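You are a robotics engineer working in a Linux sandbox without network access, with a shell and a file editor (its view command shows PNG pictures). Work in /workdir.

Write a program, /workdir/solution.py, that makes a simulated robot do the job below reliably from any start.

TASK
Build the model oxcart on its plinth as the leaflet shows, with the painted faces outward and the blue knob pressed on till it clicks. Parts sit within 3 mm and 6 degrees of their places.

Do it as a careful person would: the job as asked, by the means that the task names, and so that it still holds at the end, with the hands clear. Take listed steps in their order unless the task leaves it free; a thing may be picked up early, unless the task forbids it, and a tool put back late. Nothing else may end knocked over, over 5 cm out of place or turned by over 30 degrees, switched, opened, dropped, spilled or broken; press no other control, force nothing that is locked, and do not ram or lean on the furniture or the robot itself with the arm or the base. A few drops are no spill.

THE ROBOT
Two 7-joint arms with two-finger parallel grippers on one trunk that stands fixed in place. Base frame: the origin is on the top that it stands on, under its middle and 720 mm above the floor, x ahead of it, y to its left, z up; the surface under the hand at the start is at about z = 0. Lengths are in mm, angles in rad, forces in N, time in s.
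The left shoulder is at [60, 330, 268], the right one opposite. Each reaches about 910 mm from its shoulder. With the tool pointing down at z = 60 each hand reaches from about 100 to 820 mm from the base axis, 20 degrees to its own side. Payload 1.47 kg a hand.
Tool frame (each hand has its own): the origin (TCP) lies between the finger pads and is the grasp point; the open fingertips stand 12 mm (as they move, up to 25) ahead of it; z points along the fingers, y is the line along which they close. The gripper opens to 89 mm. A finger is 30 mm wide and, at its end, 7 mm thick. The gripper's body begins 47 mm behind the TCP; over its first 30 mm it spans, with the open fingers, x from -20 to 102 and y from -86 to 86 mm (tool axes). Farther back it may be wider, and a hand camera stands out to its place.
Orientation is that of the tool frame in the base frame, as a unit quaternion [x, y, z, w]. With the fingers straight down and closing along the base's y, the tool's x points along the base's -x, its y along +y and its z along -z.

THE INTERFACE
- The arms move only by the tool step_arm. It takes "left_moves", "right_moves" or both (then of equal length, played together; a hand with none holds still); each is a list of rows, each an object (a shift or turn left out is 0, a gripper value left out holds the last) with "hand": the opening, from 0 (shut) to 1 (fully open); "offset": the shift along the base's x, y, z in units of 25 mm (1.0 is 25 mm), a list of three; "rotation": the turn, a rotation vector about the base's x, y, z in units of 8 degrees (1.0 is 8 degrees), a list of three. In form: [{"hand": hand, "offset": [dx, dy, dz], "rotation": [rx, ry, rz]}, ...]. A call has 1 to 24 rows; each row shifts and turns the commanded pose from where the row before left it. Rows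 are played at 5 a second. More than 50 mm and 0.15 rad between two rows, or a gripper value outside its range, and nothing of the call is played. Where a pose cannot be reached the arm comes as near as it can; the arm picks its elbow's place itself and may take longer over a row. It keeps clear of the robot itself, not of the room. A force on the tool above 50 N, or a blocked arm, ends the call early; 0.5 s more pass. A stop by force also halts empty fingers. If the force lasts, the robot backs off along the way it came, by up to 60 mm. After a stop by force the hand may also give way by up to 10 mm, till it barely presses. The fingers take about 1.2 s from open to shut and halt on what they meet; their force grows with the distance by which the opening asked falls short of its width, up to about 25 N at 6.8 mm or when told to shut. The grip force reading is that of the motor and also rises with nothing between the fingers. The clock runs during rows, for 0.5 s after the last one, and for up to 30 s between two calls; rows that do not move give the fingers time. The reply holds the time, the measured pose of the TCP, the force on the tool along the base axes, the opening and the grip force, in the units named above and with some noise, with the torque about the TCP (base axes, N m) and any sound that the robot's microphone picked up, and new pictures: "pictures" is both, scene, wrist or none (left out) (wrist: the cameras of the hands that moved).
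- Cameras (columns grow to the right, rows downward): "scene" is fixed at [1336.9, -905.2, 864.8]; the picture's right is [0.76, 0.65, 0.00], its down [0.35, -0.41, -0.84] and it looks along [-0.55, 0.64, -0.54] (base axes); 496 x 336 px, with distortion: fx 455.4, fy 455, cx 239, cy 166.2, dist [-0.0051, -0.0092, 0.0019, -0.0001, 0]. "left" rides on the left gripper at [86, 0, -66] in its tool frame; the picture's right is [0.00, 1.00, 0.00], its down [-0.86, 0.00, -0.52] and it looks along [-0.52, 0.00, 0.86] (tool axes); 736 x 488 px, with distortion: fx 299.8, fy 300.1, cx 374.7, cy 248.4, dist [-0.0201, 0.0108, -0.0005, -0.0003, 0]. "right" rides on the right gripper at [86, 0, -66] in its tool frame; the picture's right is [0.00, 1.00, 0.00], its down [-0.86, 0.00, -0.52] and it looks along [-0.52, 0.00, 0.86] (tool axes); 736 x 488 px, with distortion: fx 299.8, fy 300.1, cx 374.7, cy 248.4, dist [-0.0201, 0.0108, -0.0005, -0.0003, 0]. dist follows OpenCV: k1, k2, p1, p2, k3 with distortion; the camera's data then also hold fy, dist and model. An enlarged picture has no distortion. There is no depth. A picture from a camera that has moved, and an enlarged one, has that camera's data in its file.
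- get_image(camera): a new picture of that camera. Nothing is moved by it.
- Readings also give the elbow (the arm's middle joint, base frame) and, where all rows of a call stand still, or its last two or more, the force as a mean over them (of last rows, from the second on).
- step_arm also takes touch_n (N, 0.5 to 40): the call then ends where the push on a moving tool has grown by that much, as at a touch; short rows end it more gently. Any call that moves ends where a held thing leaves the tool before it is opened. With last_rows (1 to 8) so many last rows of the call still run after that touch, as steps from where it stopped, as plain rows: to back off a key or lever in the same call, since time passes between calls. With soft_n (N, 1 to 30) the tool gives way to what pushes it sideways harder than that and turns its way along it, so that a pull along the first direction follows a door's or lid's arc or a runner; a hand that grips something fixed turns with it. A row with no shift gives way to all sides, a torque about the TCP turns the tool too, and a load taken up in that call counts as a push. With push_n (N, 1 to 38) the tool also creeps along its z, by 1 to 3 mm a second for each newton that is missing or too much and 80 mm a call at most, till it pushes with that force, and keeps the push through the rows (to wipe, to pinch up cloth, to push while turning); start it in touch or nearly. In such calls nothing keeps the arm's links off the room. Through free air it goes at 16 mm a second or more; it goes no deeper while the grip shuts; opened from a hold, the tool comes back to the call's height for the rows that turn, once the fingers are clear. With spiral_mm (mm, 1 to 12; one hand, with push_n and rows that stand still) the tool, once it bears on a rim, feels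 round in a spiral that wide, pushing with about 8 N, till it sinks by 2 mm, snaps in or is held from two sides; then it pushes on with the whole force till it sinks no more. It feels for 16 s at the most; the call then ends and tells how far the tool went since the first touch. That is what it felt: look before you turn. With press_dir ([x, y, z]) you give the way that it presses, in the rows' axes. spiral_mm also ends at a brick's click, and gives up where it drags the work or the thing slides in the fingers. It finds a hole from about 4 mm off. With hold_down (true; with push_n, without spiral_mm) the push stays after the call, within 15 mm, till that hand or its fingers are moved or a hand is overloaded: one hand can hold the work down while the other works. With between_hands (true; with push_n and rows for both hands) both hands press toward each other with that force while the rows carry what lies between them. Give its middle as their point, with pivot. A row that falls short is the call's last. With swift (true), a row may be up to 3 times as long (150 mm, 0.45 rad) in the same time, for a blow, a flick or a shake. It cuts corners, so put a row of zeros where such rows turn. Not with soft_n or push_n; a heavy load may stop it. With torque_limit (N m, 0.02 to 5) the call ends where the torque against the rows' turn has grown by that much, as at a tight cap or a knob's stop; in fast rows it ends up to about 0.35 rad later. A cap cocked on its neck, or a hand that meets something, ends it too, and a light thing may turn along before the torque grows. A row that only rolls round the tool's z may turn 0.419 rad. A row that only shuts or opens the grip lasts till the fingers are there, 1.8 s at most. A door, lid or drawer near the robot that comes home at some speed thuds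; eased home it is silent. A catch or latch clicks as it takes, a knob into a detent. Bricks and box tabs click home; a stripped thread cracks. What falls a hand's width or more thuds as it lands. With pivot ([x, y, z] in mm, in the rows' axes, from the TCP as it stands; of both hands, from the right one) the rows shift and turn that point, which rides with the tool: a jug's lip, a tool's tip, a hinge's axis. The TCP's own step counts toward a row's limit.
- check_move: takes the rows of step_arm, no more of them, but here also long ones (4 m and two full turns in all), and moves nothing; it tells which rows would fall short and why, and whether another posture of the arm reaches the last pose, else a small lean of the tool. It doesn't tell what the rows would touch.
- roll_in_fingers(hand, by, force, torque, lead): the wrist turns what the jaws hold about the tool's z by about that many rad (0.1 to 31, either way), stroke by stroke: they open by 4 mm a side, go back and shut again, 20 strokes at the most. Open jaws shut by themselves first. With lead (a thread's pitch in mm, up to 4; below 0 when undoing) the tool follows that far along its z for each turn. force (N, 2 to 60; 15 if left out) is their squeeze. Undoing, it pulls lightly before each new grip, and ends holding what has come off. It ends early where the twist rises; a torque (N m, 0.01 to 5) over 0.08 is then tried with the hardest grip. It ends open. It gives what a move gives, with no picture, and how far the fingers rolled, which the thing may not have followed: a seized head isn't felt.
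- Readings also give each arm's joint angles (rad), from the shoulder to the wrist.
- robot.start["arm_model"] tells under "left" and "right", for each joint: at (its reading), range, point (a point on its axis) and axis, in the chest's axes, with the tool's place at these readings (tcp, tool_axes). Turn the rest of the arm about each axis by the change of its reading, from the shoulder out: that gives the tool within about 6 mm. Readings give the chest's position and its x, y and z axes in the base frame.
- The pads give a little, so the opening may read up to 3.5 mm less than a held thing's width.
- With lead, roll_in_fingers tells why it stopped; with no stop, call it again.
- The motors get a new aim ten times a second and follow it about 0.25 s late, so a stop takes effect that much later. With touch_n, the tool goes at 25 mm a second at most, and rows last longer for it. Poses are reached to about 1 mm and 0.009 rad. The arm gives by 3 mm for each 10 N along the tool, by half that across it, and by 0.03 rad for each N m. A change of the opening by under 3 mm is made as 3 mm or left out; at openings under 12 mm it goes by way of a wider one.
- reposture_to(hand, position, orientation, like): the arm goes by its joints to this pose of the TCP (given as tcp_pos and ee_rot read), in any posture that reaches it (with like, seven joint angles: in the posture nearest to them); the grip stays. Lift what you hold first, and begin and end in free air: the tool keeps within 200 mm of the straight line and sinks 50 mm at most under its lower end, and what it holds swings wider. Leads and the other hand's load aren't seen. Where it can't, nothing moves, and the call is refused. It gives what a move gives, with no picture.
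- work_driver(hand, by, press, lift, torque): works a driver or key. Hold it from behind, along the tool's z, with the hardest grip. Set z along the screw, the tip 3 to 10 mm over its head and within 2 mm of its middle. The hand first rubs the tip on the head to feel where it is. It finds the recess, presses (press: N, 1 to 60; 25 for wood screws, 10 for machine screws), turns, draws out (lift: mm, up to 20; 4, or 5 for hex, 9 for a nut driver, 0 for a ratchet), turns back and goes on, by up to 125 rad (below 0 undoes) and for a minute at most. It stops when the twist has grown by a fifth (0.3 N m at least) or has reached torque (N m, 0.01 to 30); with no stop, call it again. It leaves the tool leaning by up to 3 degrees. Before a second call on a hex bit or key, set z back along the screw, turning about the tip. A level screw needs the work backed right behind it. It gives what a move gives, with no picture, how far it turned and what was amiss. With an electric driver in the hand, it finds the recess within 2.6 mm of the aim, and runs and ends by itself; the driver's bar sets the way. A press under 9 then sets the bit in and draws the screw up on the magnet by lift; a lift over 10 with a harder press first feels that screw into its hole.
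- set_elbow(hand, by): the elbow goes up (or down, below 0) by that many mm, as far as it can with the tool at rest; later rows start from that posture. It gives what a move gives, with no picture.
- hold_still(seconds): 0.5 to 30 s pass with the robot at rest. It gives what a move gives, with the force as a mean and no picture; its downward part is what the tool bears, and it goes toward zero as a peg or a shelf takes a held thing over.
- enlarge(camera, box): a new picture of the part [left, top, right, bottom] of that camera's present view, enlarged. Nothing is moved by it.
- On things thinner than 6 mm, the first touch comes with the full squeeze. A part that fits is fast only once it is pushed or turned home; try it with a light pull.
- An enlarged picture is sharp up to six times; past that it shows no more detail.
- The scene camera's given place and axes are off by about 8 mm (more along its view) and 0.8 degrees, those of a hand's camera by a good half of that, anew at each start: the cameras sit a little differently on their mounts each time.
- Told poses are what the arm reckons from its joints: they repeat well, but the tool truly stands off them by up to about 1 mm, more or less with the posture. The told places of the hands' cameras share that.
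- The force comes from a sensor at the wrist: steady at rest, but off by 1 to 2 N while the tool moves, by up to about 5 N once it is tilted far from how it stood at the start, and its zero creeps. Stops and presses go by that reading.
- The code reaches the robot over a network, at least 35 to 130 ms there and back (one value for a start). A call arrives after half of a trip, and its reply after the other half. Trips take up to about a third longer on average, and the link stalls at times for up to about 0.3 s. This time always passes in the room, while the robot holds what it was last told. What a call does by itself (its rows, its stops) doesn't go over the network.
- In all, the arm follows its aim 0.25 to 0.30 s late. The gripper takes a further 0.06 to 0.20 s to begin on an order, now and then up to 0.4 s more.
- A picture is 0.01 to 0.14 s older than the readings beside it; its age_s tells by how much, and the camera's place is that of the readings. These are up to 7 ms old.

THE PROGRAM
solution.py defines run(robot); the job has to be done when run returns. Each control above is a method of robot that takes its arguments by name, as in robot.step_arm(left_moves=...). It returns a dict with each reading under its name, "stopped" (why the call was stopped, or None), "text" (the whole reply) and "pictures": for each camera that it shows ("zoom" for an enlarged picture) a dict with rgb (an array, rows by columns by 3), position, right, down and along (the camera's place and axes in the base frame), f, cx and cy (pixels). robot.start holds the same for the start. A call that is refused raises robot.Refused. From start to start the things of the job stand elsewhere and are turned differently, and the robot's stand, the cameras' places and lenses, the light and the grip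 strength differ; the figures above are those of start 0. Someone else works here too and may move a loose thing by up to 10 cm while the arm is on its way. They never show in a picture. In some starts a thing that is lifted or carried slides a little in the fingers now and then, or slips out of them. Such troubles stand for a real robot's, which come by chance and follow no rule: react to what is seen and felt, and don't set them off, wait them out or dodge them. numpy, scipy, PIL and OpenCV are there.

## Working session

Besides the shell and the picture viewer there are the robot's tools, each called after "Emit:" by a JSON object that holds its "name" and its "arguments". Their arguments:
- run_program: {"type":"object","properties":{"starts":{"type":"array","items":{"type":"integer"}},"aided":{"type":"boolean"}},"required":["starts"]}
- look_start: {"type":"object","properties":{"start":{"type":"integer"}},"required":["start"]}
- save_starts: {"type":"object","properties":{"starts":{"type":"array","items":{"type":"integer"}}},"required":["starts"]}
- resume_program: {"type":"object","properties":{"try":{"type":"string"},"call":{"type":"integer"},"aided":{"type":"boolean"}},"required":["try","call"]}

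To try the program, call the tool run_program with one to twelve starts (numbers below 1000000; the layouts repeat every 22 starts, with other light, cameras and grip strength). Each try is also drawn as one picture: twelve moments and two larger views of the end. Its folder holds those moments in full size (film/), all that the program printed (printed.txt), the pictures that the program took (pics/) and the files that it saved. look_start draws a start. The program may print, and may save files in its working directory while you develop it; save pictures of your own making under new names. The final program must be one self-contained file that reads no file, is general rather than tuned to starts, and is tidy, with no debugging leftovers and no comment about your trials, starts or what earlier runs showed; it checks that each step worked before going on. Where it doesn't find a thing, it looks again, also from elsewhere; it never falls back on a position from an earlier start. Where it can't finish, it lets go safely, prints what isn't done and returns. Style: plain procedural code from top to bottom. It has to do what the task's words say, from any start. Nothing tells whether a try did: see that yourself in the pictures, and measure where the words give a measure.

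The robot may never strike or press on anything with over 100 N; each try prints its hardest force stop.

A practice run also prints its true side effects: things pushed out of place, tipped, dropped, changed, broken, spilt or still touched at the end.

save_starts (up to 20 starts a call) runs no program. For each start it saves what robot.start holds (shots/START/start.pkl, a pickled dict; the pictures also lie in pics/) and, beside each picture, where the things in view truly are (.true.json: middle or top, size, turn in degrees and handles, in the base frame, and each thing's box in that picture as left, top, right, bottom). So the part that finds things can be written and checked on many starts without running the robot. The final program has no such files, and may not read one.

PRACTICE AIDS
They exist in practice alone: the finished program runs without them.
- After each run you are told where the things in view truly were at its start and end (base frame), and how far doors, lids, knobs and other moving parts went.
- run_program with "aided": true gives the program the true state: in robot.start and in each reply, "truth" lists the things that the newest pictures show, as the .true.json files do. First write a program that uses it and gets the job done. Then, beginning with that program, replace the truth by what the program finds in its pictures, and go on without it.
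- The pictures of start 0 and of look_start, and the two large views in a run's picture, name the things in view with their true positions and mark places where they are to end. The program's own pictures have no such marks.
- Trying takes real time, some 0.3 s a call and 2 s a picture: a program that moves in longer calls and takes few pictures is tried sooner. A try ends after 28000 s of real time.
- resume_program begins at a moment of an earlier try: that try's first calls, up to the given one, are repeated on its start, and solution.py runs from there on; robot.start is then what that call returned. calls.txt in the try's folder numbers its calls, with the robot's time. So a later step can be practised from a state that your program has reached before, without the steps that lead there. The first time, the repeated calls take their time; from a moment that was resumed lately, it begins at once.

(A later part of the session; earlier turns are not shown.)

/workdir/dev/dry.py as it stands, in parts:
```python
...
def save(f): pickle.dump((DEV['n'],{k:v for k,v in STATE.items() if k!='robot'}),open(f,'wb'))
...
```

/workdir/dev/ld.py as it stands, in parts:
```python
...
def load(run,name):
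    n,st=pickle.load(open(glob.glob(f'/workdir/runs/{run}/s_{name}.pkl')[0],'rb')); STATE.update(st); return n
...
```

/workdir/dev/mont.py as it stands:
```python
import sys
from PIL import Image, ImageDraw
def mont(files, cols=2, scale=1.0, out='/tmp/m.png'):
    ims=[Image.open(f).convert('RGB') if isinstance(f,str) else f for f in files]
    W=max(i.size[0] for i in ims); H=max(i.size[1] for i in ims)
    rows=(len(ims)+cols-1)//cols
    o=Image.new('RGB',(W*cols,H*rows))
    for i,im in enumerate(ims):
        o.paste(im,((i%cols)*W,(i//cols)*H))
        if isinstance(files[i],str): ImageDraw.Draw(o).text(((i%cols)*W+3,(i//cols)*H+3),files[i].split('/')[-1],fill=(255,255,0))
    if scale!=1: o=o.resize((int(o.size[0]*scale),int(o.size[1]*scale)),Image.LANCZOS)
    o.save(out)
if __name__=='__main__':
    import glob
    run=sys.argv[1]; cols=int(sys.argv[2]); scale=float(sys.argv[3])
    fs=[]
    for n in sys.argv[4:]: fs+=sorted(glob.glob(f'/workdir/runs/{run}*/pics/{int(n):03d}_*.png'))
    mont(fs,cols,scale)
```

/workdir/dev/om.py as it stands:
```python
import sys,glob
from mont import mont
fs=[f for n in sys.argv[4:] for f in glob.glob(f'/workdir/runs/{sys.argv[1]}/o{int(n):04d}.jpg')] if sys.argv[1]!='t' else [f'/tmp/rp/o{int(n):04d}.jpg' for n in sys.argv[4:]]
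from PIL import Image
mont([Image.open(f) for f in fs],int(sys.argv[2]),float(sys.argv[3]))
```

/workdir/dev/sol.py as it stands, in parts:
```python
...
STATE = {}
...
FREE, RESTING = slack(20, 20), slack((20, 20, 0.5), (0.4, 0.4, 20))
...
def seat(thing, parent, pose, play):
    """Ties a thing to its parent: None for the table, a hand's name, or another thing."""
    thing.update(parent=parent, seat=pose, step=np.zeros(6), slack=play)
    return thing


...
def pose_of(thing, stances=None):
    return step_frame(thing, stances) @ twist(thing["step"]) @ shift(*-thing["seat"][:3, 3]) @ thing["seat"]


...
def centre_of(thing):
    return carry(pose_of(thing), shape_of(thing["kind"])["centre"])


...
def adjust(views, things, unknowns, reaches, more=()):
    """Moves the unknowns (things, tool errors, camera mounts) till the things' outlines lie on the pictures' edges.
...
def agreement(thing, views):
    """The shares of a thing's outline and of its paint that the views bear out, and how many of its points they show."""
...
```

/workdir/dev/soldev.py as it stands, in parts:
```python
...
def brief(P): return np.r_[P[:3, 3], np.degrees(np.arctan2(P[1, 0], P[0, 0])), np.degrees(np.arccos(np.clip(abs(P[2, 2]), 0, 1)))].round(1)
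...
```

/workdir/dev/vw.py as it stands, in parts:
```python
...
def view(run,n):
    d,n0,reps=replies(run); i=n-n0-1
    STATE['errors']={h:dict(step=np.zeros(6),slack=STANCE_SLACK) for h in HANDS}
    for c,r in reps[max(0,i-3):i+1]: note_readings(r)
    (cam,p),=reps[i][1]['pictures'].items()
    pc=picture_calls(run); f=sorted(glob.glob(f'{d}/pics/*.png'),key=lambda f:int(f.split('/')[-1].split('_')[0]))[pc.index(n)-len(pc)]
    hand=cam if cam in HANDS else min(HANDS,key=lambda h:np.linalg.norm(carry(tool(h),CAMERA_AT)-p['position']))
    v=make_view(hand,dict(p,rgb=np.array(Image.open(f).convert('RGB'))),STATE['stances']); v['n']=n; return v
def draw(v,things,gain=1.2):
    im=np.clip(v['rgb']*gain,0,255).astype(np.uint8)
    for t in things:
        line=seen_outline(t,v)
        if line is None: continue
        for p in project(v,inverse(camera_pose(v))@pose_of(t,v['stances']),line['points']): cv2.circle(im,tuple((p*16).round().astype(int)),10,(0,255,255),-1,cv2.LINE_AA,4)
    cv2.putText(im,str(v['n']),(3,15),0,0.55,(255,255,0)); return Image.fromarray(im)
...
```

View /tmp/m.png

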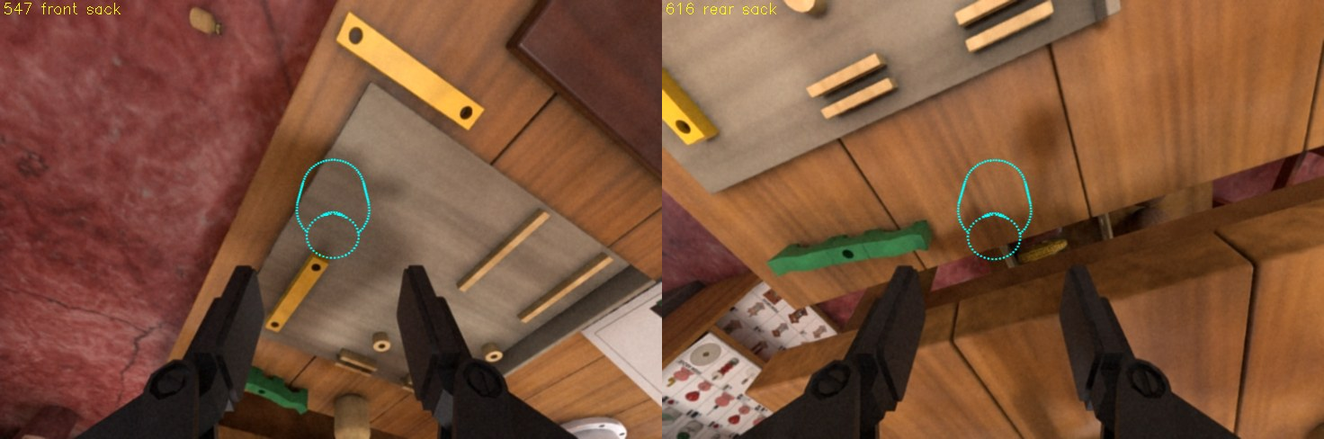

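View /workdir/runs/028_start54/film.png

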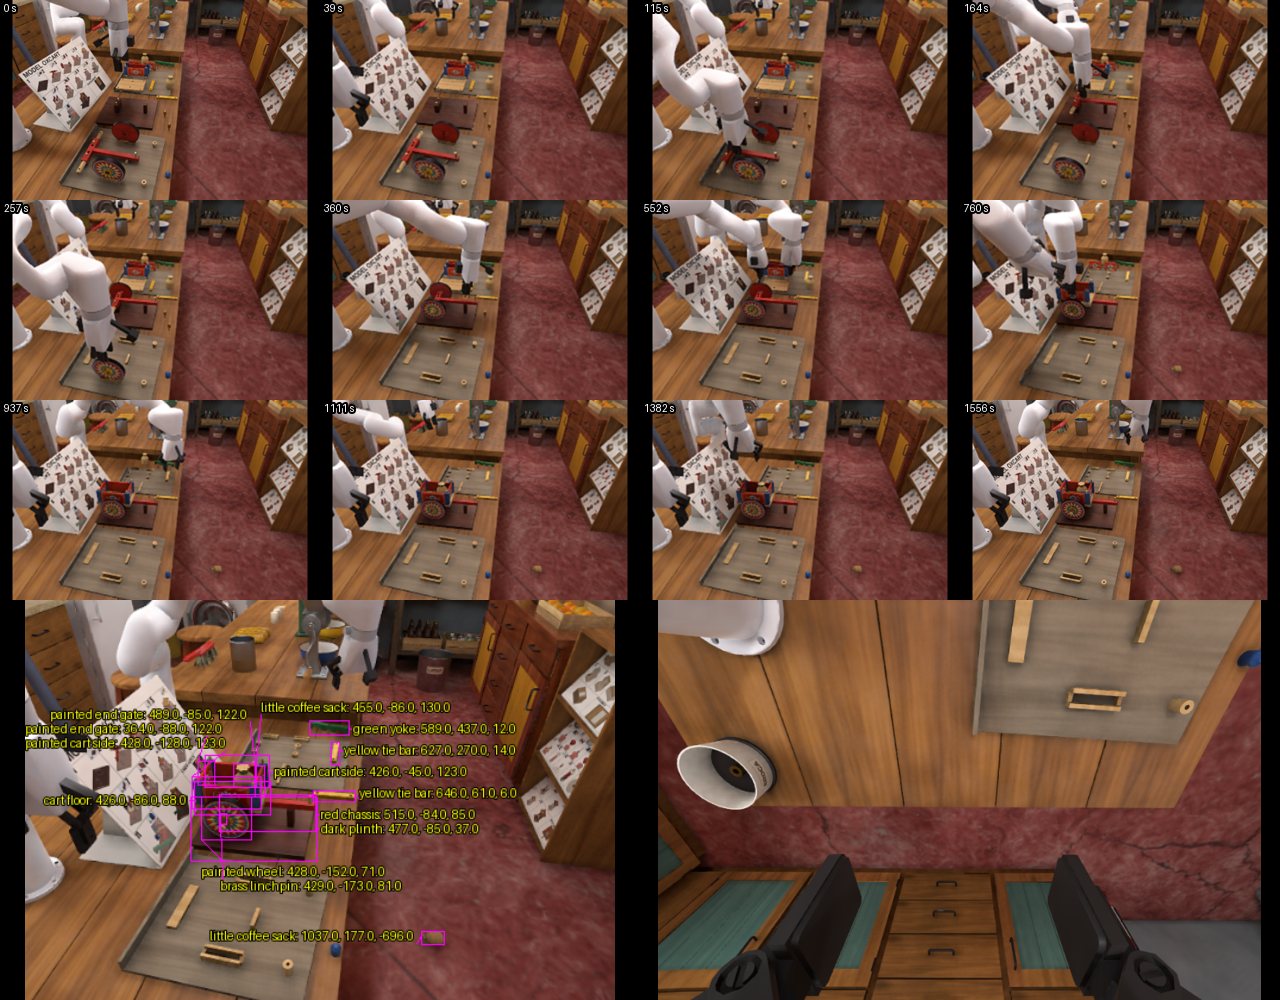

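```bash
cd /workdir/dev; ./lg 028_start54 272 345 190 | head -70; python om.py 028_start54 3 0.6 279 298 305 315 317 341; grep -n -i -E 'thud|heard' ../runs/028_start54/log.txt | head; sed -n '280,325p' ../runs/028_start54/calls.txt | cut -c1-60 | tr '\n' ';'
```

```text
 273 repo r[329.6 -480.3 300.6 89.8 0.3] w60.5 F[0.1 -0.1 -0.1] 
 274 step1 l[218.8 -173.4 334.5 -180 35] w59.9 F[-0.2 0.3 0] 
 276 repo l[551.6 154 121.8 89.8 0.3] w59.9 F[-0.2 0.3 -0.2] 
 277 step2 t12 l[551.4 154.1 90.5 89.8 0.3] w59.9 F[-0.5 0.5 -0.1] 
 fit [279] bar[-0.4 0.1 -0.1 0.3 0.3 0][0.98 0.83 142]
 280 step1 l[551.6 154 90.9 89.8 0.3] w33.9 F[-0.2 0.3 -0.1] 
 282 step3 t12 l[551 153.6 65.9 89.8 0.3] w33.9 F[-0.2 0.3 0.1] 
 283 step10 t6 l[551.6 153.3 36.1 89.8 0.3] w33.9 F[-0.6 0.3 0] 
 284 step1 l[551.6 153.4 36.1 89.8 0.4] w16.0 F[-0.3 0.2 0] 
 286 step7 t12 l[551.2 153.6 76.2 89.8 0.4] w16.0 F[-0.2 0.2 0.2] 
 put_down bar
 287 step12 t12 l[620.1 266 67 89.8 0.3] w16.0 F[-0.3 0.3 -0.1] 
 288 step19 t3 l[620.2 266.3 36 89.9 0.3] w16.0 F[-0.2 0 0.6] TOUCH
 289 step1 l[620.3 266.3 35.9 89.9 0.3] w33.9 F[-0.2 0.3 0.1] 
 291 step6 t12 l[619.8 266.6 91.7 89.9 0.3] w33.9 F[-0.2 0 0] 
 292 step1 l[619.7 266.6 91.3 89.9 0.3] w0.0 F[-0.3 0.1 -0.1] 
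 294 step2 l[619.4 266 124.6 89.9 0.3] w0.0 F[-0.1 0 -0.4] 
 295 repo l[468.6 129.2 124.4 -90 0.4] w0.0 F[-0.4 0.5 -0.1] 
 296 step1 t12 l[468.6 129.1 94.4 -89.8 0.2] w0.0 F[-0.5 0.4 -0.1] 
 fit [298] floor[-0.6 0.4 -0.2 0.1 0.1 0][0.99 0.46 470]
 299 step4 t12 l[469.3 128.8 53.7 -89.8 0.4] w0.0 F[-0.3 0.5 0] 
 300 step9 t3 l[468.8 129.1 50.3 -89.8 0.2] w0.0 F[0 -0.1 0.3] TOUCH
 301 step1 l[468.9 129 50.2 -89.8 0.3] w0.0 F[-2.8 1.2 6.2] 
 302 step9 l[494.5 128.3 49.5 -89.8 0.4] w0.0 F[-1.4 0.4 4.7] 
 303 step4 l[493.5 129.3 95.2 -89.8 0.2] w0.0 F[-0.5 0.2 -0.2] 
 fit [305] floor[0.7 -0.1 -0.1 -0 -0.1 -0.6][0.99 0.44 472]
 306 step1 l[493.4 128.5 123.8 -89.8 0.4] w0.0 F[-0.1 0.7 -0.5] 
 307 repo l[329.5 479.2 300.6 -89.8 0.5] w0.0 F[-0.5 0.3 -0.4] 
 308 step1 r[330 -480 300.2 90 0.2] w0.0 F[0.2 -0.3 -0.2] 
 310 repo r[375.8 130.3 124.4 89.3 3.1] w0.0 F[0.2 -0.1 0] 
 311 step2 t12 r[375 130.7 84.4 89.5 3.1] w0.0 F[0 0.1 -0.8] 
 312 repo l[547.8 127.8 123.7 -90.8 3.1] w0.0 F[-0.2 0.1 -0.4] 
 313 step2 t12 l[547.8 128.4 84.7 -90.6 3] w0.0 F[-0.3 0.1 -0.1] 
 fit [315, 317] floor[0.5 -0.1 0.5 -0.1 -0.1 -0][0.99 0.59 920]
 318 step3 t12 l[547.9 128.2 61.5 -90.6 3] w0.0 F[-0.5 0.3 -0.1] r[375 130.4 60.1 89.4 3.1] w0.0 F[-0.1 -0.2 -0.5] 
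 319 step9 t5 l[548.1 128.1 45.5 -90.6 3] w0.0 F[-0.2 0.1 -0.1] r[374.9 130.5 43.9 89.4 3.1] w0.0 F[-0.1 -0.1 0] 
 322 step3 l[545.4 128.7 44.7 -90.7 3] w0.0 F[0 0.3 -0.2] r[377.1 130.1 44.5 89.4 3.1] w0.0 F[0.2 -0.1 -0.4] 
 324 step3 l[543.8 128.8 45.4 -90.6 2.8] w0.0 F[1.6 0.2 0.4] r[379 130.9 44.2 89.5 3.1] w0.0 F[-1.2 -0.4 -0.1] 
 326 step3 l[542.9 128.4 45.9 -90.6 2.6] w0.0 F[4.5 -0.4 -0.5] r[378.9 131.5 44.1 89.7 2.7] w0.0 F[-5.3 0.2 -0.4] heard: thud, thud
 328 step3 l[542.8 128.3 47.6 -90.5 2.3] w0.0 F[7.9 -0.5 -0.2] r[379.2 131.9 44 89.8 2.5] w0.0 F[-8.8 -0.2 0.6] 
 330 step2 l[542.5 128.6 48 -90.5 2.2] w0.0 F[9.1 -0.5 -0.1] r[379.1 132.1 44 90 2.4] w0.0 F[-10.4 0.1 1] 
 332 step1 l[542.4 128.8 47.9 -90.3 2] w0.0 F[10.3 -0.6 -0.1] r[379.3 132.4 44 90 2.4] w0.0 F[-11.7 -0.5 1.9] 
 334 step5 l[542.1 128.7 68 -90.4 2.1] w0.0 F[10.9 -0.9 -0.2] r[379.1 132.2 61.6 90 2.3] w0.0 F[-10.5 0.6 -1.1] 
 336 step8 l[541.4 129.8 181.2 -90.3 2] w0.0 F[12 -1.1 -0.3] r[378.3 132.7 176.5 90 2.3] w0.0 F[-12 0.6 -0.9] 
 338 step15 l[511.1 -81.1 182.7 -87.1 2.2] w0.0 F[13 -1.1 -0.1] r[348 -89.6 177.6 92.8 2.3] w0.0 F[-13.1 1.4 -0.9] 
 fit [341, 343] plinth[-0.2 -0.1 -0 -0.1 0 0][0.94 0.63 268] floor[0.1 -0.1 0.3 -0.3 -1.2 1.4][0.91 0.7 617]
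 344 step7 l[508.9 -85.4 129.9 -88.6 3.4] w0.0 F[12.6 -1.3 -0.3] r[346.2 -88.6 127.6 90.9 1.1] w0.0 F[-12.9 1.5 -0.6] 
337:   326 step3 l[542.9 128.4  45.9 -90.6   2.6] w0.0 F[ 4.5 -0.4 -0.5] r[378.9 131.5  44.1  89.7   2.7] w0.0 F[-5.3  0.2 -0.4]  heard: thud, thud
280 489.6 s step_arm;281 490.8 s hold_still;282 492.4 s step_arm;283 495.1 s step_arm;284 496.6 s step_arm;285 497.7 s hold_still;286 500.0 s step_arm;287 506.1 s step_arm;288 510.5 s step_arm;289 511.8 s step_arm;290 512.9 s hold_still;291 515.8 s step_arm;292 517.3 s step_arm;293 518.5 s hold_still;294 519.6 s step_arm;295 523.6 s reposture_to;296 525.4 s step_arm;297 526.6 s hold_still;298 526.7 s get_image;299 529.2 s step_arm;300 531.0 s step_arm;301 531.8 s step_arm;302 534.3 s step_arm;303 535.8 s step_arm;304 536.9 s hold_still;305 537.1 s get_image;306 538.2 s step_arm;307 540.1 s reposture_to;308 541.8 s step_arm;309 543.0 s hold_still;310 546.5 s reposture_to;311 549.6 s step_arm;312 551.6 s reposture_to;313 553.9 s step_arm;314 555.0 s hold_still;315 555.1 s get_image;316 556.3 s hold_still;317 556.4 s get_image;318 558.3 s step_arm;319 560.9 s step_arm;320 562.0 s hold_still;321 563.1 s hold_still;322 564.4 s step_arm;323 565.6 s hold_still;324 566.8 s step_arm;325 568.0 s hold_still;
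```

View /tmp/m.png

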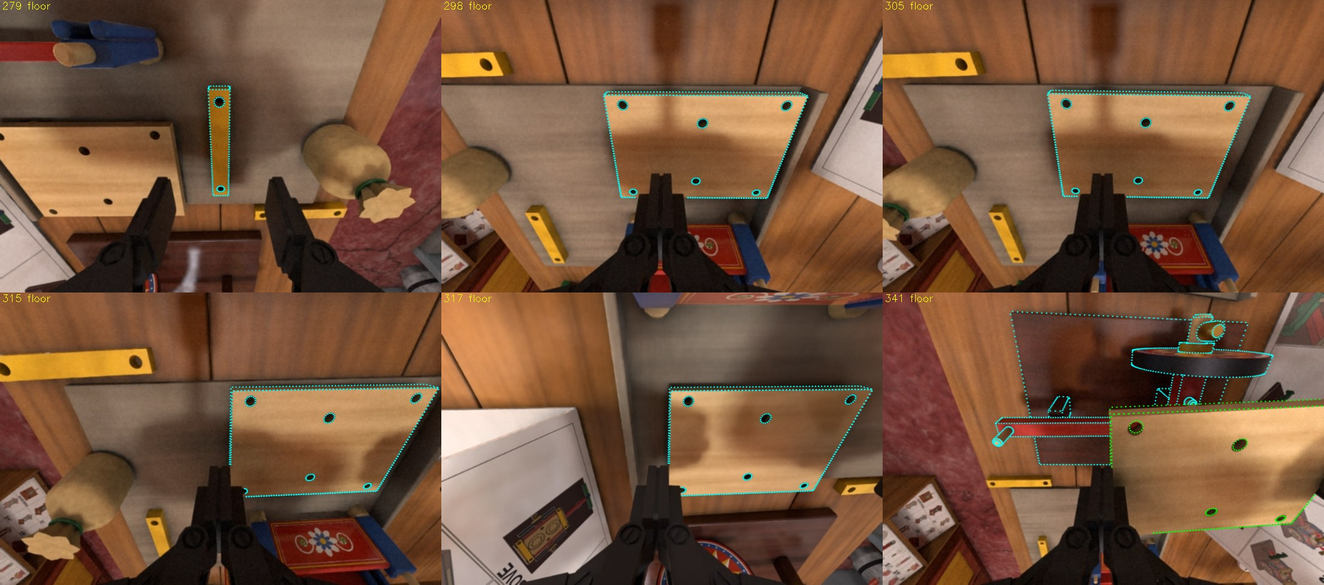

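```bash
cd /workdir/runs/028_start54; ls film pics | head -150 | tr '\n' ' '; python - <<'EOF'
from PIL import Image
import glob
fs=sorted(glob.glob('film/*'))
ims=[Image.open(f) for f in fs[5:8]]
print([i.size for i in ims])
w,h=ims[0].size
out=Image.new('RGB',(1350,600))
for k,i in enumerate(ims):
    out.paste(i.crop((int(w*.35),int(h*.1),int(w*.65),int(h*.7))).resize((450,600),Image.LANCZOS),(450*k,0))
out.save('/tmp/m.png')
EOF
cd /workdir/dev; awk '/^   3(1[6-9]|2[0-7]) /' ../runs/028_start54/log.txt | cut -c1-200
```

```text
film: 00_0s.png 01_39s.png 02_115s.png 03_164s.png 04_257s.png 05_360s.png 06_552s.png 07_760s.png 08_937s.png 09_1111s.png 10_1382s.png 11_1556s.png  pics: 000_left.json 000_left.png 000_right.json 000_right.png 000_scene.json 000_scene.png 005_left.json 005_left.png 008_left.json 008_left.png 012_left.json 012_left.png 016_left.json 016_left.png 019_left.json 019_left.png 023_left.json 023_left.png 027_left.json 027_left.png 030_left.json 030_left.png 036_right.json 036_right.png 039_right.json 039_right.png 043_right.json 043_right.png 046_right.json 046_right.png 050_right.json 050_right.png 053_right.json 053_right.png 057_right.json 057_right.png 061_right.json 061_right.png 069_right.json 069_right.png 086_right.json 086_right.png 088_zoom.json 088_zoom.png 091_right.json 091_right.png 093_zoom.json 093_zoom.png 108_right.json 108_right.png 111_zoom.json 111_zoom.png 117_right.json 117_right.png 132_right.json 132_right.png 135_zoom.json 135_zoom.png 138_right.json 138_right.png 140_zoom.json 140_zoom.png 157_right.json 157_right.png 159_zoom.json 159_zoom.png 169_right.json 169_right.png 171_zoom.json 171_zoom.png 175_right.json 175_right.png 189_right.json 189_right.png 191_zoom.json 191_zoom.png 195_right.json 195_right.png 197_zoom.json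 197_zoom.png 211_right.json 211_right.png 213_zoom.json 213_zoom.png 223_right.json 223_right.png 225_zoom.json 225_zoom.png 231_right.json 231_right.png 246_right.json 246_right.png 248_zoom.json 248_zoom.png 252_right.json 252_right.png 254_zoom.json 254_zoom.png 268_right.json 268_right.png 270_zoom.json 270_zoom.png 277_right.json 277_right.png 290_right.json 290_right.png 292_zoom.json 292_zoom.png 295_right.json 295_right.png 297_zoom.json 297_zoom.png 309_right.json 309_right.png 311_zoom.json 311_zoom.png 318_left.json 318_left.png 339_left.json 339_left.png 346_left.json 346_left.png 357_left.json 357_left.png 359_right.json 359_right.png 384_left.json 384_left.png 386_right.json 386_right.png 390_left.json 390_left.png 392_right.json 392_right.png 396_left.json [(640, 400), (640, 400), (640, 400)]
   316 hold l[547.4 128.5  84.4 -90.6   3. ] w0.0 F[-0.4  0.2 -0.2] 
   318 step3 touch_n=12 l[547.9 128.2  61.5 -90.6   3. ] w0.0 F[-0.5  0.3 -0.1] r[375.  130.4  60.1  89.4   3.1] w0.0 F[-0.1 -0.2 -0.5] 
   319 step9 touch_n=5 l[548.1 128.1  45.5 -90.6   3. ] w0.0 F[-0.2  0.1 -0.1] r[374.9 130.5  43.9  89.4   3.1] w0.0 F[-0.1 -0.1  0. ] 
   320 hold l[548.1 128.1  45.6 -90.6   2.9] w0.0 F[-0.2  0.1 -0.1] r[375.1 130.7  44.3  89.4   3.1] w0.0 F[ 0.  -0.2  0.1] 
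   321 hold l[548.1 128.1  45.6 -90.7   3. ] w0.0 F[-0.3  0.2 -0.1] r[375.  130.7  44.3  89.4   3.1] w0.0 F[-0.  -0.2  0.1] 
   322 step3 l[545.4 128.7  44.7 -90.7   3. ] w0.0 F[ 0.   0.3 -0.2] r[377.1 130.1  44.5  89.4   3.1] w0.0 F[ 0.2 -0.1 -0.4] 
   323 hold l[545.7 128.7  44.9 -90.7   3. ] w0.0 F[-0.3  0.3 -0. ] r[377.  130.1  44.5  89.4   3.1] w0.0 F[ 0.3 -0.1 -0.2] 
   324 step3 l[543.8 128.8  45.4 -90.6   2.8] w0.0 F[1.6 0.2 0.4] r[379.  130.9  44.2  89.5   3.1] w0.0 F[-1.2 -0.4 -0.1] 
   325 hold l[543.9 128.8  45.5 -90.6   2.8] w0.0 F[1.9 0.6 0.8] r[376.8 130.5  43.9  89.5   2.7] w0.0 F[-1.7 -0.4 -0.2] 
   326 step3 l[542.9 128.4  45.9 -90.6   2.6] w0.0 F[ 4.5 -0.4 -0.5] r[378.9 131.5  44.1  89.7   2.7] w0.0 F[-5.3  0.2 -0.4]  heard: thud, thud
   327 hold l[542.9 128.4  45.9 -90.6   2.6] w0.0 F[ 4.5 -0.4 -0.3] r[378.8 131.5  44.1  89.7   2.7] w0.0 F[-5.2  0.2 -0.4] 
```

View /tmp/m.png

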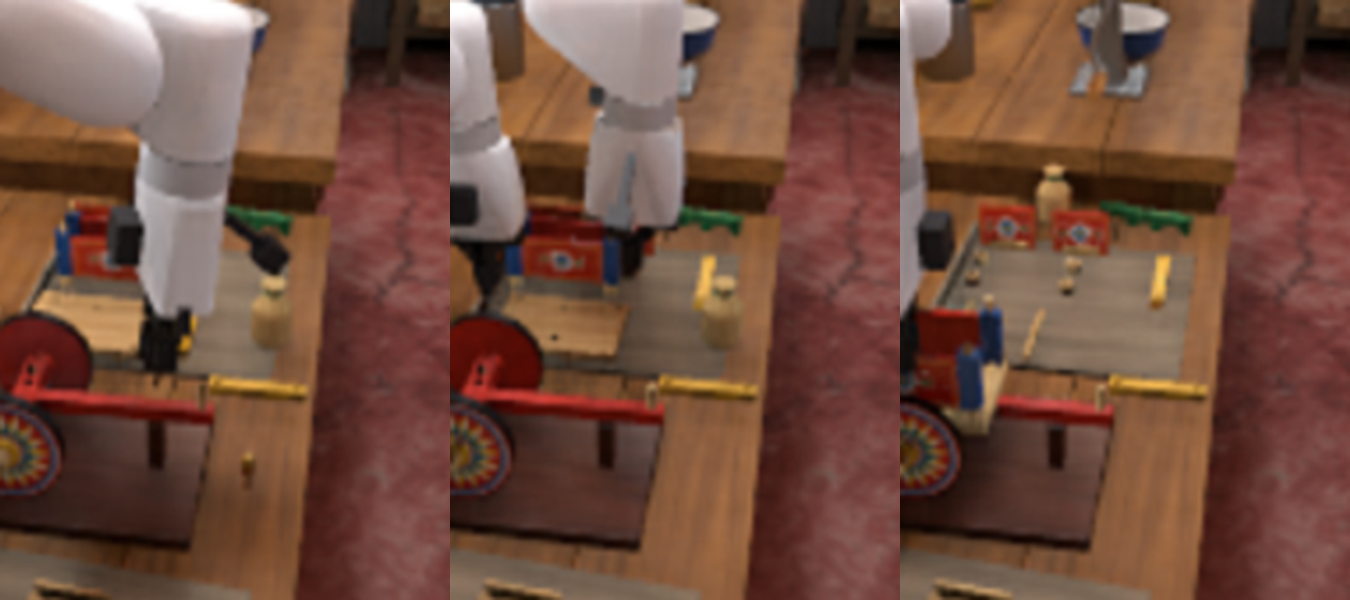

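```bash
cd /workdir/dev; cat vw.py ld.py; cat ../src/d_fit.py | sed -n 1,147p
```

```text
"""views of an earlier run, offline"""
from ld import *
import json
from PIL import Image
_R={}
def replies(run):
    if run not in _R:
        d=glob.glob(f'/workdir/runs/{run}')[0]; n0,st,reps,_=pickle.load(open(d+'/replies.pkl','rb')); _R[run]=d,n0,reps
    return _R[run]
def picture_calls(run,a=0,b=10**9):
    d,n0,reps=replies(run); return [n0+i+1 for i,(c,r) in enumerate(reps) if c in('get_image','enlarge') and a<=n0+i+1<=b]
def view(run,n):
    d,n0,reps=replies(run); i=n-n0-1
    STATE['errors']={h:dict(step=np.zeros(6),slack=STANCE_SLACK) for h in HANDS}
    for c,r in reps[max(0,i-3):i+1]: note_readings(r)
    (cam,p),=reps[i][1]['pictures'].items()
    pc=picture_calls(run); f=sorted(glob.glob(f'{d}/pics/*.png'),key=lambda f:int(f.split('/')[-1].split('_')[0]))[pc.index(n)-len(pc)]
    hand=cam if cam in HANDS else min(HANDS,key=lambda h:np.linalg.norm(carry(tool(h),CAMERA_AT)-p['position']))
    v=make_view(hand,dict(p,rgb=np.array(Image.open(f).convert('RGB'))),STATE['stances']); v['n']=n; return v
def draw(v,things,gain=1.2):
    im=np.clip(v['rgb']*gain,0,255).astype(np.uint8)
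    for t in things:
        line=seen_outline(t,v)
        if line is None: continue
        for p in project(v,inverse(camera_pose(v))@pose_of(t,v['stances']),line['points']): cv2.circle(im,tuple((p*16).round().astype(int)),10,(0,255,255),-1,cv2.LINE_AA,4)
    cv2.putText(im,str(v['n']),(3,15),0,0.55,(255,255,0)); return Image.fromarray(im)
def upgrade(y=-35):
    if 'tables' not in STATE:
        STATE['tables']=seat(dict(kind='tables'),None,shift(705,y,0),slack((20,40,0.01),(0.01,0.01,1))); STATE['things'].insert(0,STATE['tables'])
    STATE.setdefault('tried',[]); STATE.setdefault('heard','')
import pickle,glob,numpy as np,sol
from sol import *
np.set_printoptions(precision=2,suppress=True,linewidth=200)
def load(run,name):
    n,st=pickle.load(open(glob.glob(f'/workdir/runs/{run}/s_{name}.pkl')[0],'rb')); STATE.update(st); return n
def brief(P): return np.r_[P[:3, 3], np.degrees(np.arctan2(P[1, 0], P[0, 0])), np.degrees(np.arccos(np.clip(abs(P[2, 2]), 0, 1)))].round(1)
def put(hand,pose,width=None):
    s=STATE['stances'][hand]; STATE['stances'][hand]=dict(s,told=pose,angles=angles_for(hand,pose),width=s['width'] if width is None else width); STATE['aims'][hand]=pose


# ---------------------------------------------------------------- fitting things to pictures

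def slack(shifts, degrees):
    """How far a pose may plausibly be off: mm along and degrees about the three axes."""
    return np.r_[np.broadcast_to(shifts, 3), np.radians(np.broadcast_to(degrees, 3))]


FREE, RESTING = slack(20, 20), slack((20, 20, 0.5), (0.4, 0.4, 20))
STANCE_SLACK, MOUNT_SLACK = slack(0.45, 0.08), slack((4, 4, 8), 0.5)
SPIN_AXIS = dict(wheel=Y, pin=Z, sack=Z, knob=Z)


def seat(thing, parent, pose, play):
    """Ties a thing to its parent: None for the table, a hand's name, or another thing."""
    thing.update(parent=parent, seat=pose, step=np.zeros(6), slack=play)
    return thing


def step_frame(thing, stances=None):
    """The frame in which a thing's step from its seat counts: its parent's axes at its own origin."""
    parent = thing["parent"]
    if parent is None:
        frame = np.eye(4)
    elif isinstance(parent, str):
        frame = tool_pose((stances or STATE["stances"])[parent])
    else:
        frame = pose_of(parent, stances)
    return frame @ shift(*thing["seat"][:3, 3])


def pose_of(thing, stances=None):
    return step_frame(thing, stances) @ twist(thing["step"]) @ shift(*-thing["seat"][:3, 3]) @ thing["seat"]


def set_pose(thing, pose):
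    """Puts a thing at a pose, keeping its seat. A round thing is not turned about its own axis."""
    axis = SPIN_AXIS.get(thing["kind"], np.zeros(3))
    pose = pose @ twist(np.r_[0, 0, 0, axis * (untwist(inverse(pose) @ pose_of(thing))[3:] @ axis)])
    thing["step"] = untwist(inverse(step_frame(thing)) @ pose @ inverse(thing["seat"]) @ shift(*thing["seat"][:3, 3]))
    return thing


def centre_of(thing):
    return carry(pose_of(thing), shape_of(thing["kind"])["centre"])


def root_of(thing):
    """The lowest of the things on which a thing sits."""
    return root_of(thing["parent"]) if isinstance(thing["parent"], dict) else thing


def among(thing, things):
    return any(thing is member for member in things)


def blockers_in(view, but=None):
    """The shapes and poses of all that may hide something in this view."""
    stances = view["stances"]
    return ([(hand_shape(round(stance["width"]), hand != view["hand"]), tool_pose(stance)) for hand, stance in stances.items()]
            + [(shape_of(thing["kind"]), pose_of(thing, stances))
               for thing in STATE["things"] if thing is not but and not root_of(thing).get("lost")])


def seen_outline(thing, view):
    """The outline of a thing in a view, or None where it is too far off or too little of it shows."""
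    pose, shape = pose_of(thing, view["stances"]), shape_of(thing["kind"])
    centre = carry(inverse(camera_pose(view)) @ pose, shape["centre"])
    if np.linalg.norm(centre) > 560 + shape["radius"] or np.linalg.norm(centre[:2]) > 1.5 * centre[2] + 1.8 * shape["radius"]:
        return None
    line = outline(shape, pose, view, [] if thing["kind"] == "fingers" else blockers_in(view, thing))
    return line if len(line["points"]) > 4 else None


def movers_of(thing, view):
    """Every unknown that moves a thing in a view: (unknown, frame of its step, sign)."""
    stances = view["stances"]
    own = stances[view["hand"]]
    movers = [(STATE["mounts"][view["hand"]], camera_pose(view), -1), (own["error"], tool_pose(own), -1)]
    while isinstance(thing, dict):
        movers.append((thing, shift(*pose_of(thing, stances)[:3, 3] - step_frame(thing, stances)[:3, 3]) @ step_frame(thing, stances), 1))
        thing = thing["parent"]
    return movers + ([(stances[thing]["error"], tool_pose(stances[thing]), 1)] if thing else [])


def adjust(views, things, unknowns, reaches, more=()):
    """Moves the unknowns (things, tool errors, camera mounts) till the things' outlines lie on the pictures' edges.

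    Each reach is how far (mm) one round looks for edges; more holds further (view, thing) pairs.
    Returns each unknown's remaining uncertainty.
    """
    columns = {id(unknown): slice(6 * i, 6 * i + 6) for i, unknown in enumerate(unknowns)}
    stiffness = np.concatenate([unknown["slack"] for unknown in unknowns]) ** -2
    for reach in reaches:
        matrix, pull = np.diag(stiffness), -stiffness * np.concatenate([unknown["step"] for unknown in unknowns])
        for view, thing in [*itertools.product(views, things), *more]:
            line = seen_outline(thing, view)
            if line is None:
                continue
            pose = pose_of(thing, view["stances"])
            gaps, clarity, fitting = find_edges(view, inverse(camera_pose(view)) @ pose, line, reach)
            weights = clarity * fitting / ((1.5 * line["pixel"]) ** 2 + 0.25 ** 2)
            weights /= (1 + (gaps / np.maximum(reach / 4, 0.6 * line["pixel"])) ** 2) ** 1.5
            points, across = carry(pose, line["points"]), line["across"] @ pose[:3, :3].T
            slopes = []
            for unknown, frame, sign in movers_of(thing, view):
                if id(unknown) in columns:
                    rates = np.c_[across @ frame[:3, :3], np.cross(points - frame[:3, 3], across) @ frame[:3, :3]]
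                    slopes.append((columns[id(unknown)], sign * rates))
            for rows, first in slopes:
                pull[rows] += first.T @ (weights * gaps)
                for others, second in slopes:
                    matrix[rows, others] += first.T @ (weights[:, None] * second)
        for unknown in unknowns:
            if unknown.get("kind") in SPIN_AXIS:
                spin = np.r_[0, 0, 0, (twist(unknown["step"]) @ unknown["seat"])[:3, :3] @ SPIN_AXIS[unknown["kind"]]]
                matrix[columns[id(unknown)], columns[id(unknown)]] += 1e8 * np.outer(spin, spin)
        change = np.linalg.solve(matrix, pull)
        for unknown in unknowns:
            step, further = unknown["step"], change[columns[id(unknown)]]
            unknown["step"] = np.r_[step[:3] + further[:3], untwist(twist(further) @ twist(step))[3:]]
    return np.sqrt(np.diag(np.linalg.inv(matrix))).reshape(-1, 6)


def errors_in(views):
    """The errors of the told tool poses that bear on these views, each once."""
    return list({id(stance["error"]): stance["error"] for view in views for stance in view["stances"].values()}.values())


def calibrate_on_fingers(views):
    """Finds how a camera sits on its hand from where the open fingers stand in all of its pictures."""
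    view = dict(views[0], rgb=np.sort([np.minimum(view["rgb"], 120) for view in views], axis=0)[-3:].mean(0))
    fingers, mount = seat(dict(kind="fingers"), view["hand"], np.eye(4), FREE), STATE["mounts"][view["hand"]]
    line = seen_outline(fingers, view)
    points, across = line["points"][line["rim"]], line["across"][line["rim"]]
    light = np.log(view["rgb"].max(2) + 10)

    def contrast(offset):
        to_camera = inverse(view["on_tool"] @ shift(*offset))
        inner, outer = (sample(light, project(view, to_camera, points[None] + k * across)) for k in (-1.5, 1.5))
        return np.minimum(outer - inner, 0.6).mean()

    offsets = list(itertools.product(np.arange(-15, 16, 1.5), np.arange(-15, 16, 1.5), np.arange(-27, 28, 3.0)))
    mount["step"] = np.r_[max(offsets, key=contrast), 0, 0, 0]
    adjust([view], [fingers], [mount], (2.5, 2, 1.5, 1, 1))
    return view, fingers
```

```bash
cd /workdir/dev; cat > t25.py <<'EOF'
from vw import *
from mont import mont
run='028_start54'
load(run,'left_side')
ims=[]
for n in (279,298,305,315,373,416,463,507,547):
    v=view(run,n); out=[]
    for t in STATE['things']:
        if t['kind'] in('body_tray','sack','bar') and centre_of(t)[1]<400 and centre_of(t)[1]>100:
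            keep=dict(t); P=pose_of(t); seat(t,None,P,RESTING)
            adjust([v],[t],[t],(8,5,3,2,1.5))
            out.append(f"{t['kind']}{(pose_of(t)-P)[:2,3].round(1)}{np.array(agreement(t,[v]))[[0,2]]}")
            t.update(keep)
    print(n,*out)
    if n in (315,373,416,547): ims.append(draw(v,[t for t in STATE['things'] if t['kind'] in('body_tray','sack','bar')]))
print([(t['kind'],brief(pose_of(t))) for t in STATE['things'] if t['kind'] in('body_tray','sack','bar')])
mont(ims,2,0.9)
EOF
./py t25.py
```

```text
279 body_tray[-0.4  0.4][  0.45 188.  ] bar[-1.3  0.6][ 0.02 64.  ] sack[-0.5 -0. ][  0.9 140. ]
298 body_tray[-0.4  0.2][  0.63 295.  ] bar[ 0.2 -0.2][  0.97 142.  ] sack[-0.7  0.4][ 0.86 68.  ]
305 body_tray[-0.3  0.1][  0.72 290.  ] bar[ 0.3 -0.3][  0.98 138.  ] sack[-0.4  0.4][  0.95 100.  ]
315 body_tray[-0.5  0.3][  0.7 264. ] bar[0.4 0. ][ 0.96 65.  ] sack[-0.5  0.3][  0.95 145.  ]
373 body_tray[6.1 1.8][  0.9 305. ] bar[0. 0.][0. 0.] sack[0. 0.][0. 0.]
416 body_tray[6.1 1.3][  0.87 308.  ] bar[0. 0.][0. 0.] sack[0. 0.][0. 0.]
463 body_tray[5.7 1.5][  0.97 349.  ] bar[1.1 0.3][ 0.24 49.  ] sack[0. 0.][0. 0.]
507 body_tray[7.1 1.6][  0.96 237.  ] bar[0. 0.][0. 0.] sack[0. 0.][0. 0.]
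547 body_tray[6.8 2. ][  0.96 324.  ] bar[3.4 1.5][  0.52 133.  ] sack[-0.6 -0.5][  0.19 132.  ]
[('body_tray', array([437.6, 128.4,  -0.6,  -0. ,   0.1])), ('bar', array([646.5,  60.2,   0.1, -88.2,   0.3])), ('bar', array([620.1, 267.4,   7.7,  -0.1,   0.3])), ('sack', array([652.1, 154.2,   7.6, 120.9,   0.3])), ('sack', array([456.1, 432.5,  -0.7,  68.8,   0.6]))]
```

View /tmp/m.png

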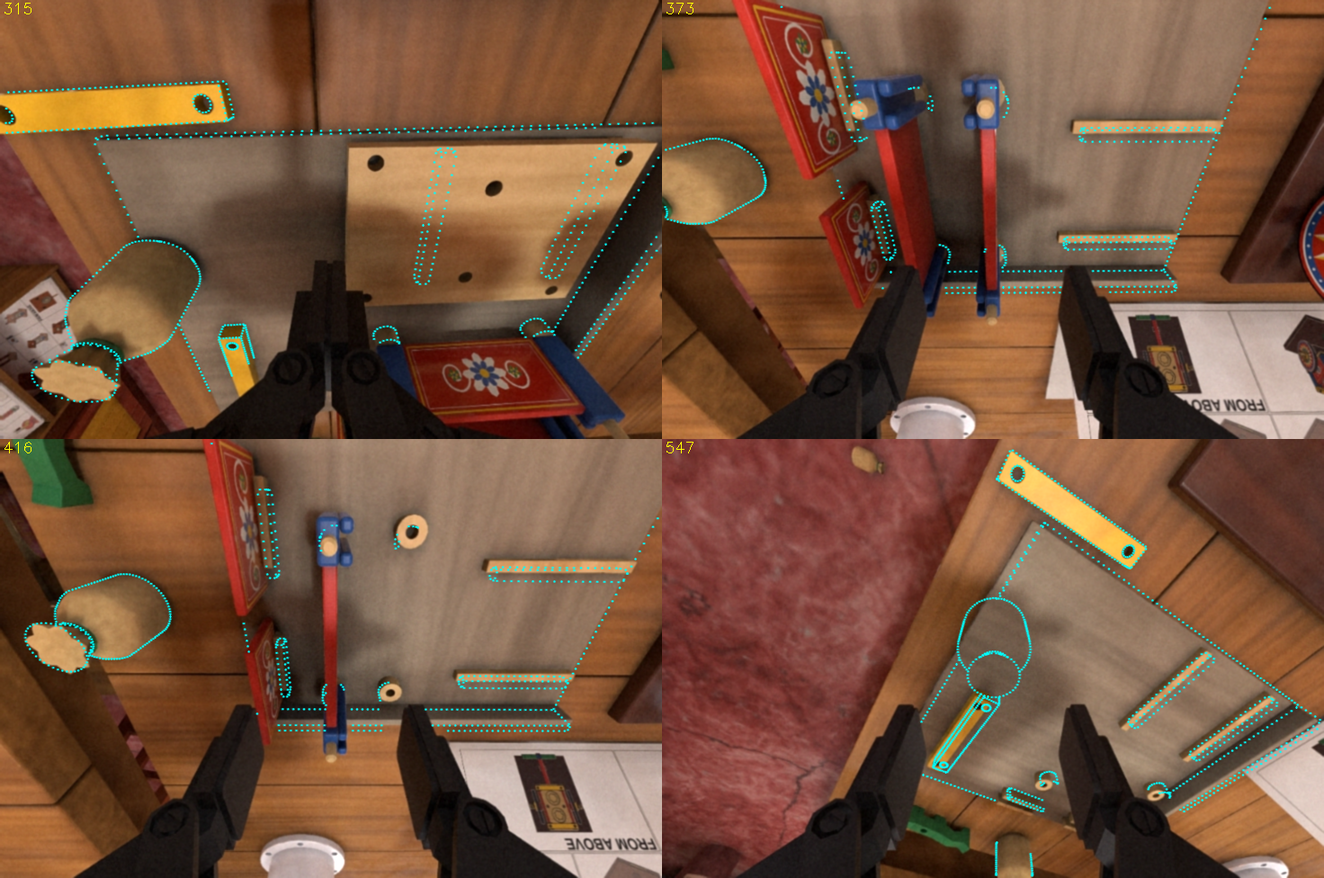

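```bash
cd /workdir/runs; for d in 02[2-8]_start*; do [ -f $d/log.txt ] || continue; echo -n "$d "; awk '/^== left side/{f=1} f&&/fit/{print; exit}' $d/log.txt | sed -E 's/ +/ /g; s/\[ /[/g' | grep -o 'body_tray\[[^]]*\]' | tr '\n' ' '; grep -E 'heard' $d/log.txt | grep -v snap | awk '{printf "%s:%s ", $1,$NF}'; echo; done; cd ../dev;  ./ev 028_start46 80 | tail -32
```

```text
022_start10 
022_start13 body_tray[-0.3 -0.1 -0.2 0.1 -0.1 -0.1] 
022_start14 
022_start19 
022_start2 
022_start3 
022_start5 
022_start6 
022_start7 
022_start9 
024_start11 body_tray[-0. -0.6 0.1 0. -0.1 0. ] 
024_start12 body_tray[-0.4 0.1 -0. 0.1 -0.1 -0. ] 
024_start15 body_tray[-0.5 -0.5 -0.3 0.2 -0.1 -0.1] 
024_start16 body_tray[-0.4 0.2 0.2 0.2 -0.2 -0.1] 
024_start17 body_tray[-0.2 0.3 -0.1 -0.1 0.1 0. ] 
024_start18 body_tray[-0.1 -0.4 -0.1 -0. -0.2 -0. ] 
024_start20 body_tray[-0.5 0.2 0.2 0.1 -0.2 -0.1] 
024_start21 body_tray[-0.5 -0.1 -0.2 0. -0.2 0. ] 
024_start29 body_tray[0.3 0.1 -0.1 -0.1 -0.1 0. ] 
024_start31 body_tray[-0.4 0. -0.2 -0.1 -0.2 -0. ] 
024_start41 body_tray[-0.4 0. -0.1 0.1 -0.1 -0.1] 
024_start8 body_tray[-0. 0.1 0.1 -0.1 -0.1 0. ] 
025_start0 
026_start0 
027_start18 
028_start44 body_tray[-0.3 0.4 0.1 -0. -0.1 -0. ] 
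028_start45 body_tray[-0. -0.1 -0.2 0.1 -0.1 -0. ] 
028_start46 body_tray[-0.1 0.2 0. 0. -0.2 -0. ] 
028_start47 body_tray[-0.5 -0.2 -0.1 -0.1 -0.1 -0. ] 
028_start48 body_tray[-0.5 -0.1 0.2 0.1 -0. -0. ] 
028_start49 body_tray[-0.4 -0.1 -0.2 0.1 -0.2 -0. ] 
028_start50 body_tray[-0.2 0.1 0.4 -0.2 -0. 0. ] 
028_start53 body_tray[-0. 0.1 -0.3 -0.1 -0. -0. ] 
028_start54 body_tray[0.3 1.6 0.3 0.1 -0.1 0.2] 326:thud 
028_start56 body_tray[-0.4 0.1 -0.2 0.1 -0.1 -0.1] 
028_start57 body_tray[0.1 0. -0.3 0.1 -0.1 -0. ] 
028_start58 body_tray[-0.5 -0.4 -0. 0.1 -0.1 -0.1] 
 take gate left [502.9 325.8 7.8 -2.8 0.4] tool [503.2 325.7 55.5 -2.8 0.4] cost 0.30 open 24.4 cpu 164
 confirm front gate [2.8 -1.15 -0.2 0.12 -3.07 0.81] [-0.03 -0.17 -0.2 -0.03 -0.1 0.53] [0.84 0.63 114]
== rear gate call 501 cpu 169
 take gate left [402.8 330.4 7.8 -2.8 0.4] tool [403.1 330.5 55.5 -2.8 0.4] cost 0.30 open 24.4 cpu 169
 confirm rear gate [0.16 0.75 -0.11 0.16 -0.2 0.02] [0.1 0.26 -0.07 -0.04 -0.14 -0.02] [0.92 0.5 116]
== front sack call 543 cpu 177
 take sack left [624 75.7 7.3 42.6 0.3] tool [624.1 76.2 89.1 -137.4 0.3] cost 0.30 open 47 cpu 177
 confirm front sack [-0.09 -1.06 -0.25 -0.62 0.18 0] [0.18 -0.69 -0.06 -0.17 -0.05 0] [0.85 0.71 222]
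== rear sack call 588 cpu 184
 take sack left [599 433.1 -0.6 137.8 0.5] tool [598.4 433.1 81.1 -42.2 0.5] cost 0.30 open 47 cpu 184
 confirm rear sack [0.21 -0.53 -0.03 -0.48 -0.31 0] [0.02 -0.21 -0.02 -0.13 -0.12 0] [0.77 0.6 217]
== front bar call 626 cpu 189
 take bar left [477.5 409.3 0.2 -90 0.3] tool [509.4 409.4 28.5 0 0.3] cost 2.59 open 34 cpu 198
 confirm front bar [0.69 -0.26 0.72 -0.01 -0.95 0.09] [0.49 -0.23 0.67 0.01 -0.14 0.03] [0.97 0.91 274]
== rear bar call 674 cpu 203
 take bar left [647.9 187.9 7.3 -10.8 2] tool [653 219.6 35.4 79.2 2] cost 2.79 open 34 cpu 213
 confirm rear bar [0.4 -0.49 0.37 -0.04 0.14 -0.33] [0.39 -0.34 0.23 0.01 0.05 -0.27] [0.99 0.87 284]
== yoke call 717 cpu 219
 take yoke left [322.4 420.2 0.2 106.2 0.5] tool [322.4 420.5 36.2 16.2 0.5] cost 1.95 open 33.4 cpu 222
 confirm yoke [0.48 -0.55 0.41 -0.12 -0.73 -1.84] [0.31 -0.42 0.29 0.07 -0.04 -1.54] [0.99 0.93 321]
== knob call 811 cpu 234
 take knob right [692.1 -297.7 -0.9 -105.9 0.7] tool [691.8 -297.8 29.1 74.1 0.7] cost 1.01 open 36.2 cpu 242
 confirm knob [-0.1 0.07 2.01 0.12 -0.48 0] [-0.03 0.02 1.48 0.08 -0.12 0] [0.96 0.95 70]
== press 858
 TROUBLE 898 the front sack does not sit in its place
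 confirm front sack [-3.19 -0.84 -0.16 -0.05 0.09 -0] [0 0 0 0 0 0] [0.9 0.64 394]
== front sack call 899 cpu 252
 TROUBLE 908 the front sack does not sit in its place
 confirm front sack [-2.92 -0.99 -0.04 -0 -0.34 -0] [0 0 0 0 0 0] [0.79 0.53 319]
== front sack call 909 cpu 255
 take sack right [472.5 -72.2 93.1 14.1 0.1] tool [472.4 -72.3 174.8 -15.9 0.1] cost 0.00 open 47 cpu 256
 confirm front sack [-0.78 0.36 -0.32 0.69 -0.12 -0] [-0.55 0.03 -0.1 0.05 -0.02 -0] [0.79 0.57 195]
```

```bash
cd /workdir/dev; ./ev 028_start57 90 | tail -36
```

```text
 take knob right [394.3 -159.1 8.9 172.3 89.4] tool [396.6 -142.5 29.1 82.3 0.6] cost 1.50 open 36.2 cpu 444
 put_down knob
 TROUBLE 831 no grip was found in which the knob can be set in
== knob call 832 cpu 452
 take knob right [416.3 -248.1 21.8 -0.2 90] tool [416.2 -267.3 40.9 89.8 45] cost 7.91 open 36.2 cpu 474
 TROUBLE 844 the knob did not come between the fingers
== knob call 857 cpu 475
 take knob right [412.8 -250.2 15.8 7.2 85.1] tool [411.3 -266 39.9 -74.1 40.9] cost 9.88 open 30.2 cpu 509
 TROUBLE 868 the knob did not come between the fingers
== knob call 880 cpu 511
 take knob right [413.4 -249.8 16.5 3.9 88.2] tool [414.2 -260.3 41 93.8 28.2] cost 9.32 open 36.2 cpu 534
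 TROUBLE 891 the knob did not come between the fingers
== knob call 904 cpu 535
 take knob right [413.2 -249.8 16.9 5.6 89.1] tool [414.4 -260.6 41.2 95.5 29.1] cost 11.20 open 36.2 cpu 666
 TROUBLE 915 the knob did not come between the fingers
== knob call 928 cpu 668
 take knob right [413.2 -249.3 16.7 5.8 89.3] tool [414.3 -260.2 41 -84.2 29.3] cost 11.41 open 36.2 cpu 795
 TROUBLE 939 the knob did not come between the fingers
== knob call 951 cpu 797
 take knob right [413.2 -249.7 16.8 5.4 88.2] tool [415.3 -272.1 37.8 95.4 58.2] cost 11.32 open 36.2 cpu 926
 TROUBLE 962 the knob did not come between the fingers
== knob call 975 cpu 928
 take knob right [412.9 -249.5 16.6 5.8 89] tool [415.2 -272.2 37.3 96.3 59] cost 13.55 open 36.2 cpu 1072
 TROUBLE 986 the knob did not come between the fingers
== knob call 999 cpu 1074
 take knob right [412.7 -249.3 16.5 7.5 89.4] tool [414.1 -260.2 40.7 97.5 29.4] cost 13.64 open 36.2 cpu 1216
 TROUBLE 1010 the knob did not come between the fingers
== knob call 1023 cpu 1218
 take knob right [412.8 -249.2 16.6 7.4 89.2] tool [414.1 -260 40.8 -82.5 29.2] cost 13.50 open 36.2 cpu 1364
 TROUBLE 1034 the knob did not come between the fingers
== knob call 1046 cpu 1366
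 take knob right [413.2 -249.1 16.8 4.3 88] tool [414.1 -259.5 41.3 94.2 28] cost 14.89 open 36.2 cpu 1501
 TROUBLE 1057 the knob did not come between the fingers
== knob call 1070 cpu 1502
 take knob right [412.8 -248.8 16.6 5.9 88.8] tool [408.6 -266.3 39.1 110.3 45.8] cost 14.57 open 30.2 cpu 1626
 TROUBLE 1081 the knob did not come between the fingers
```

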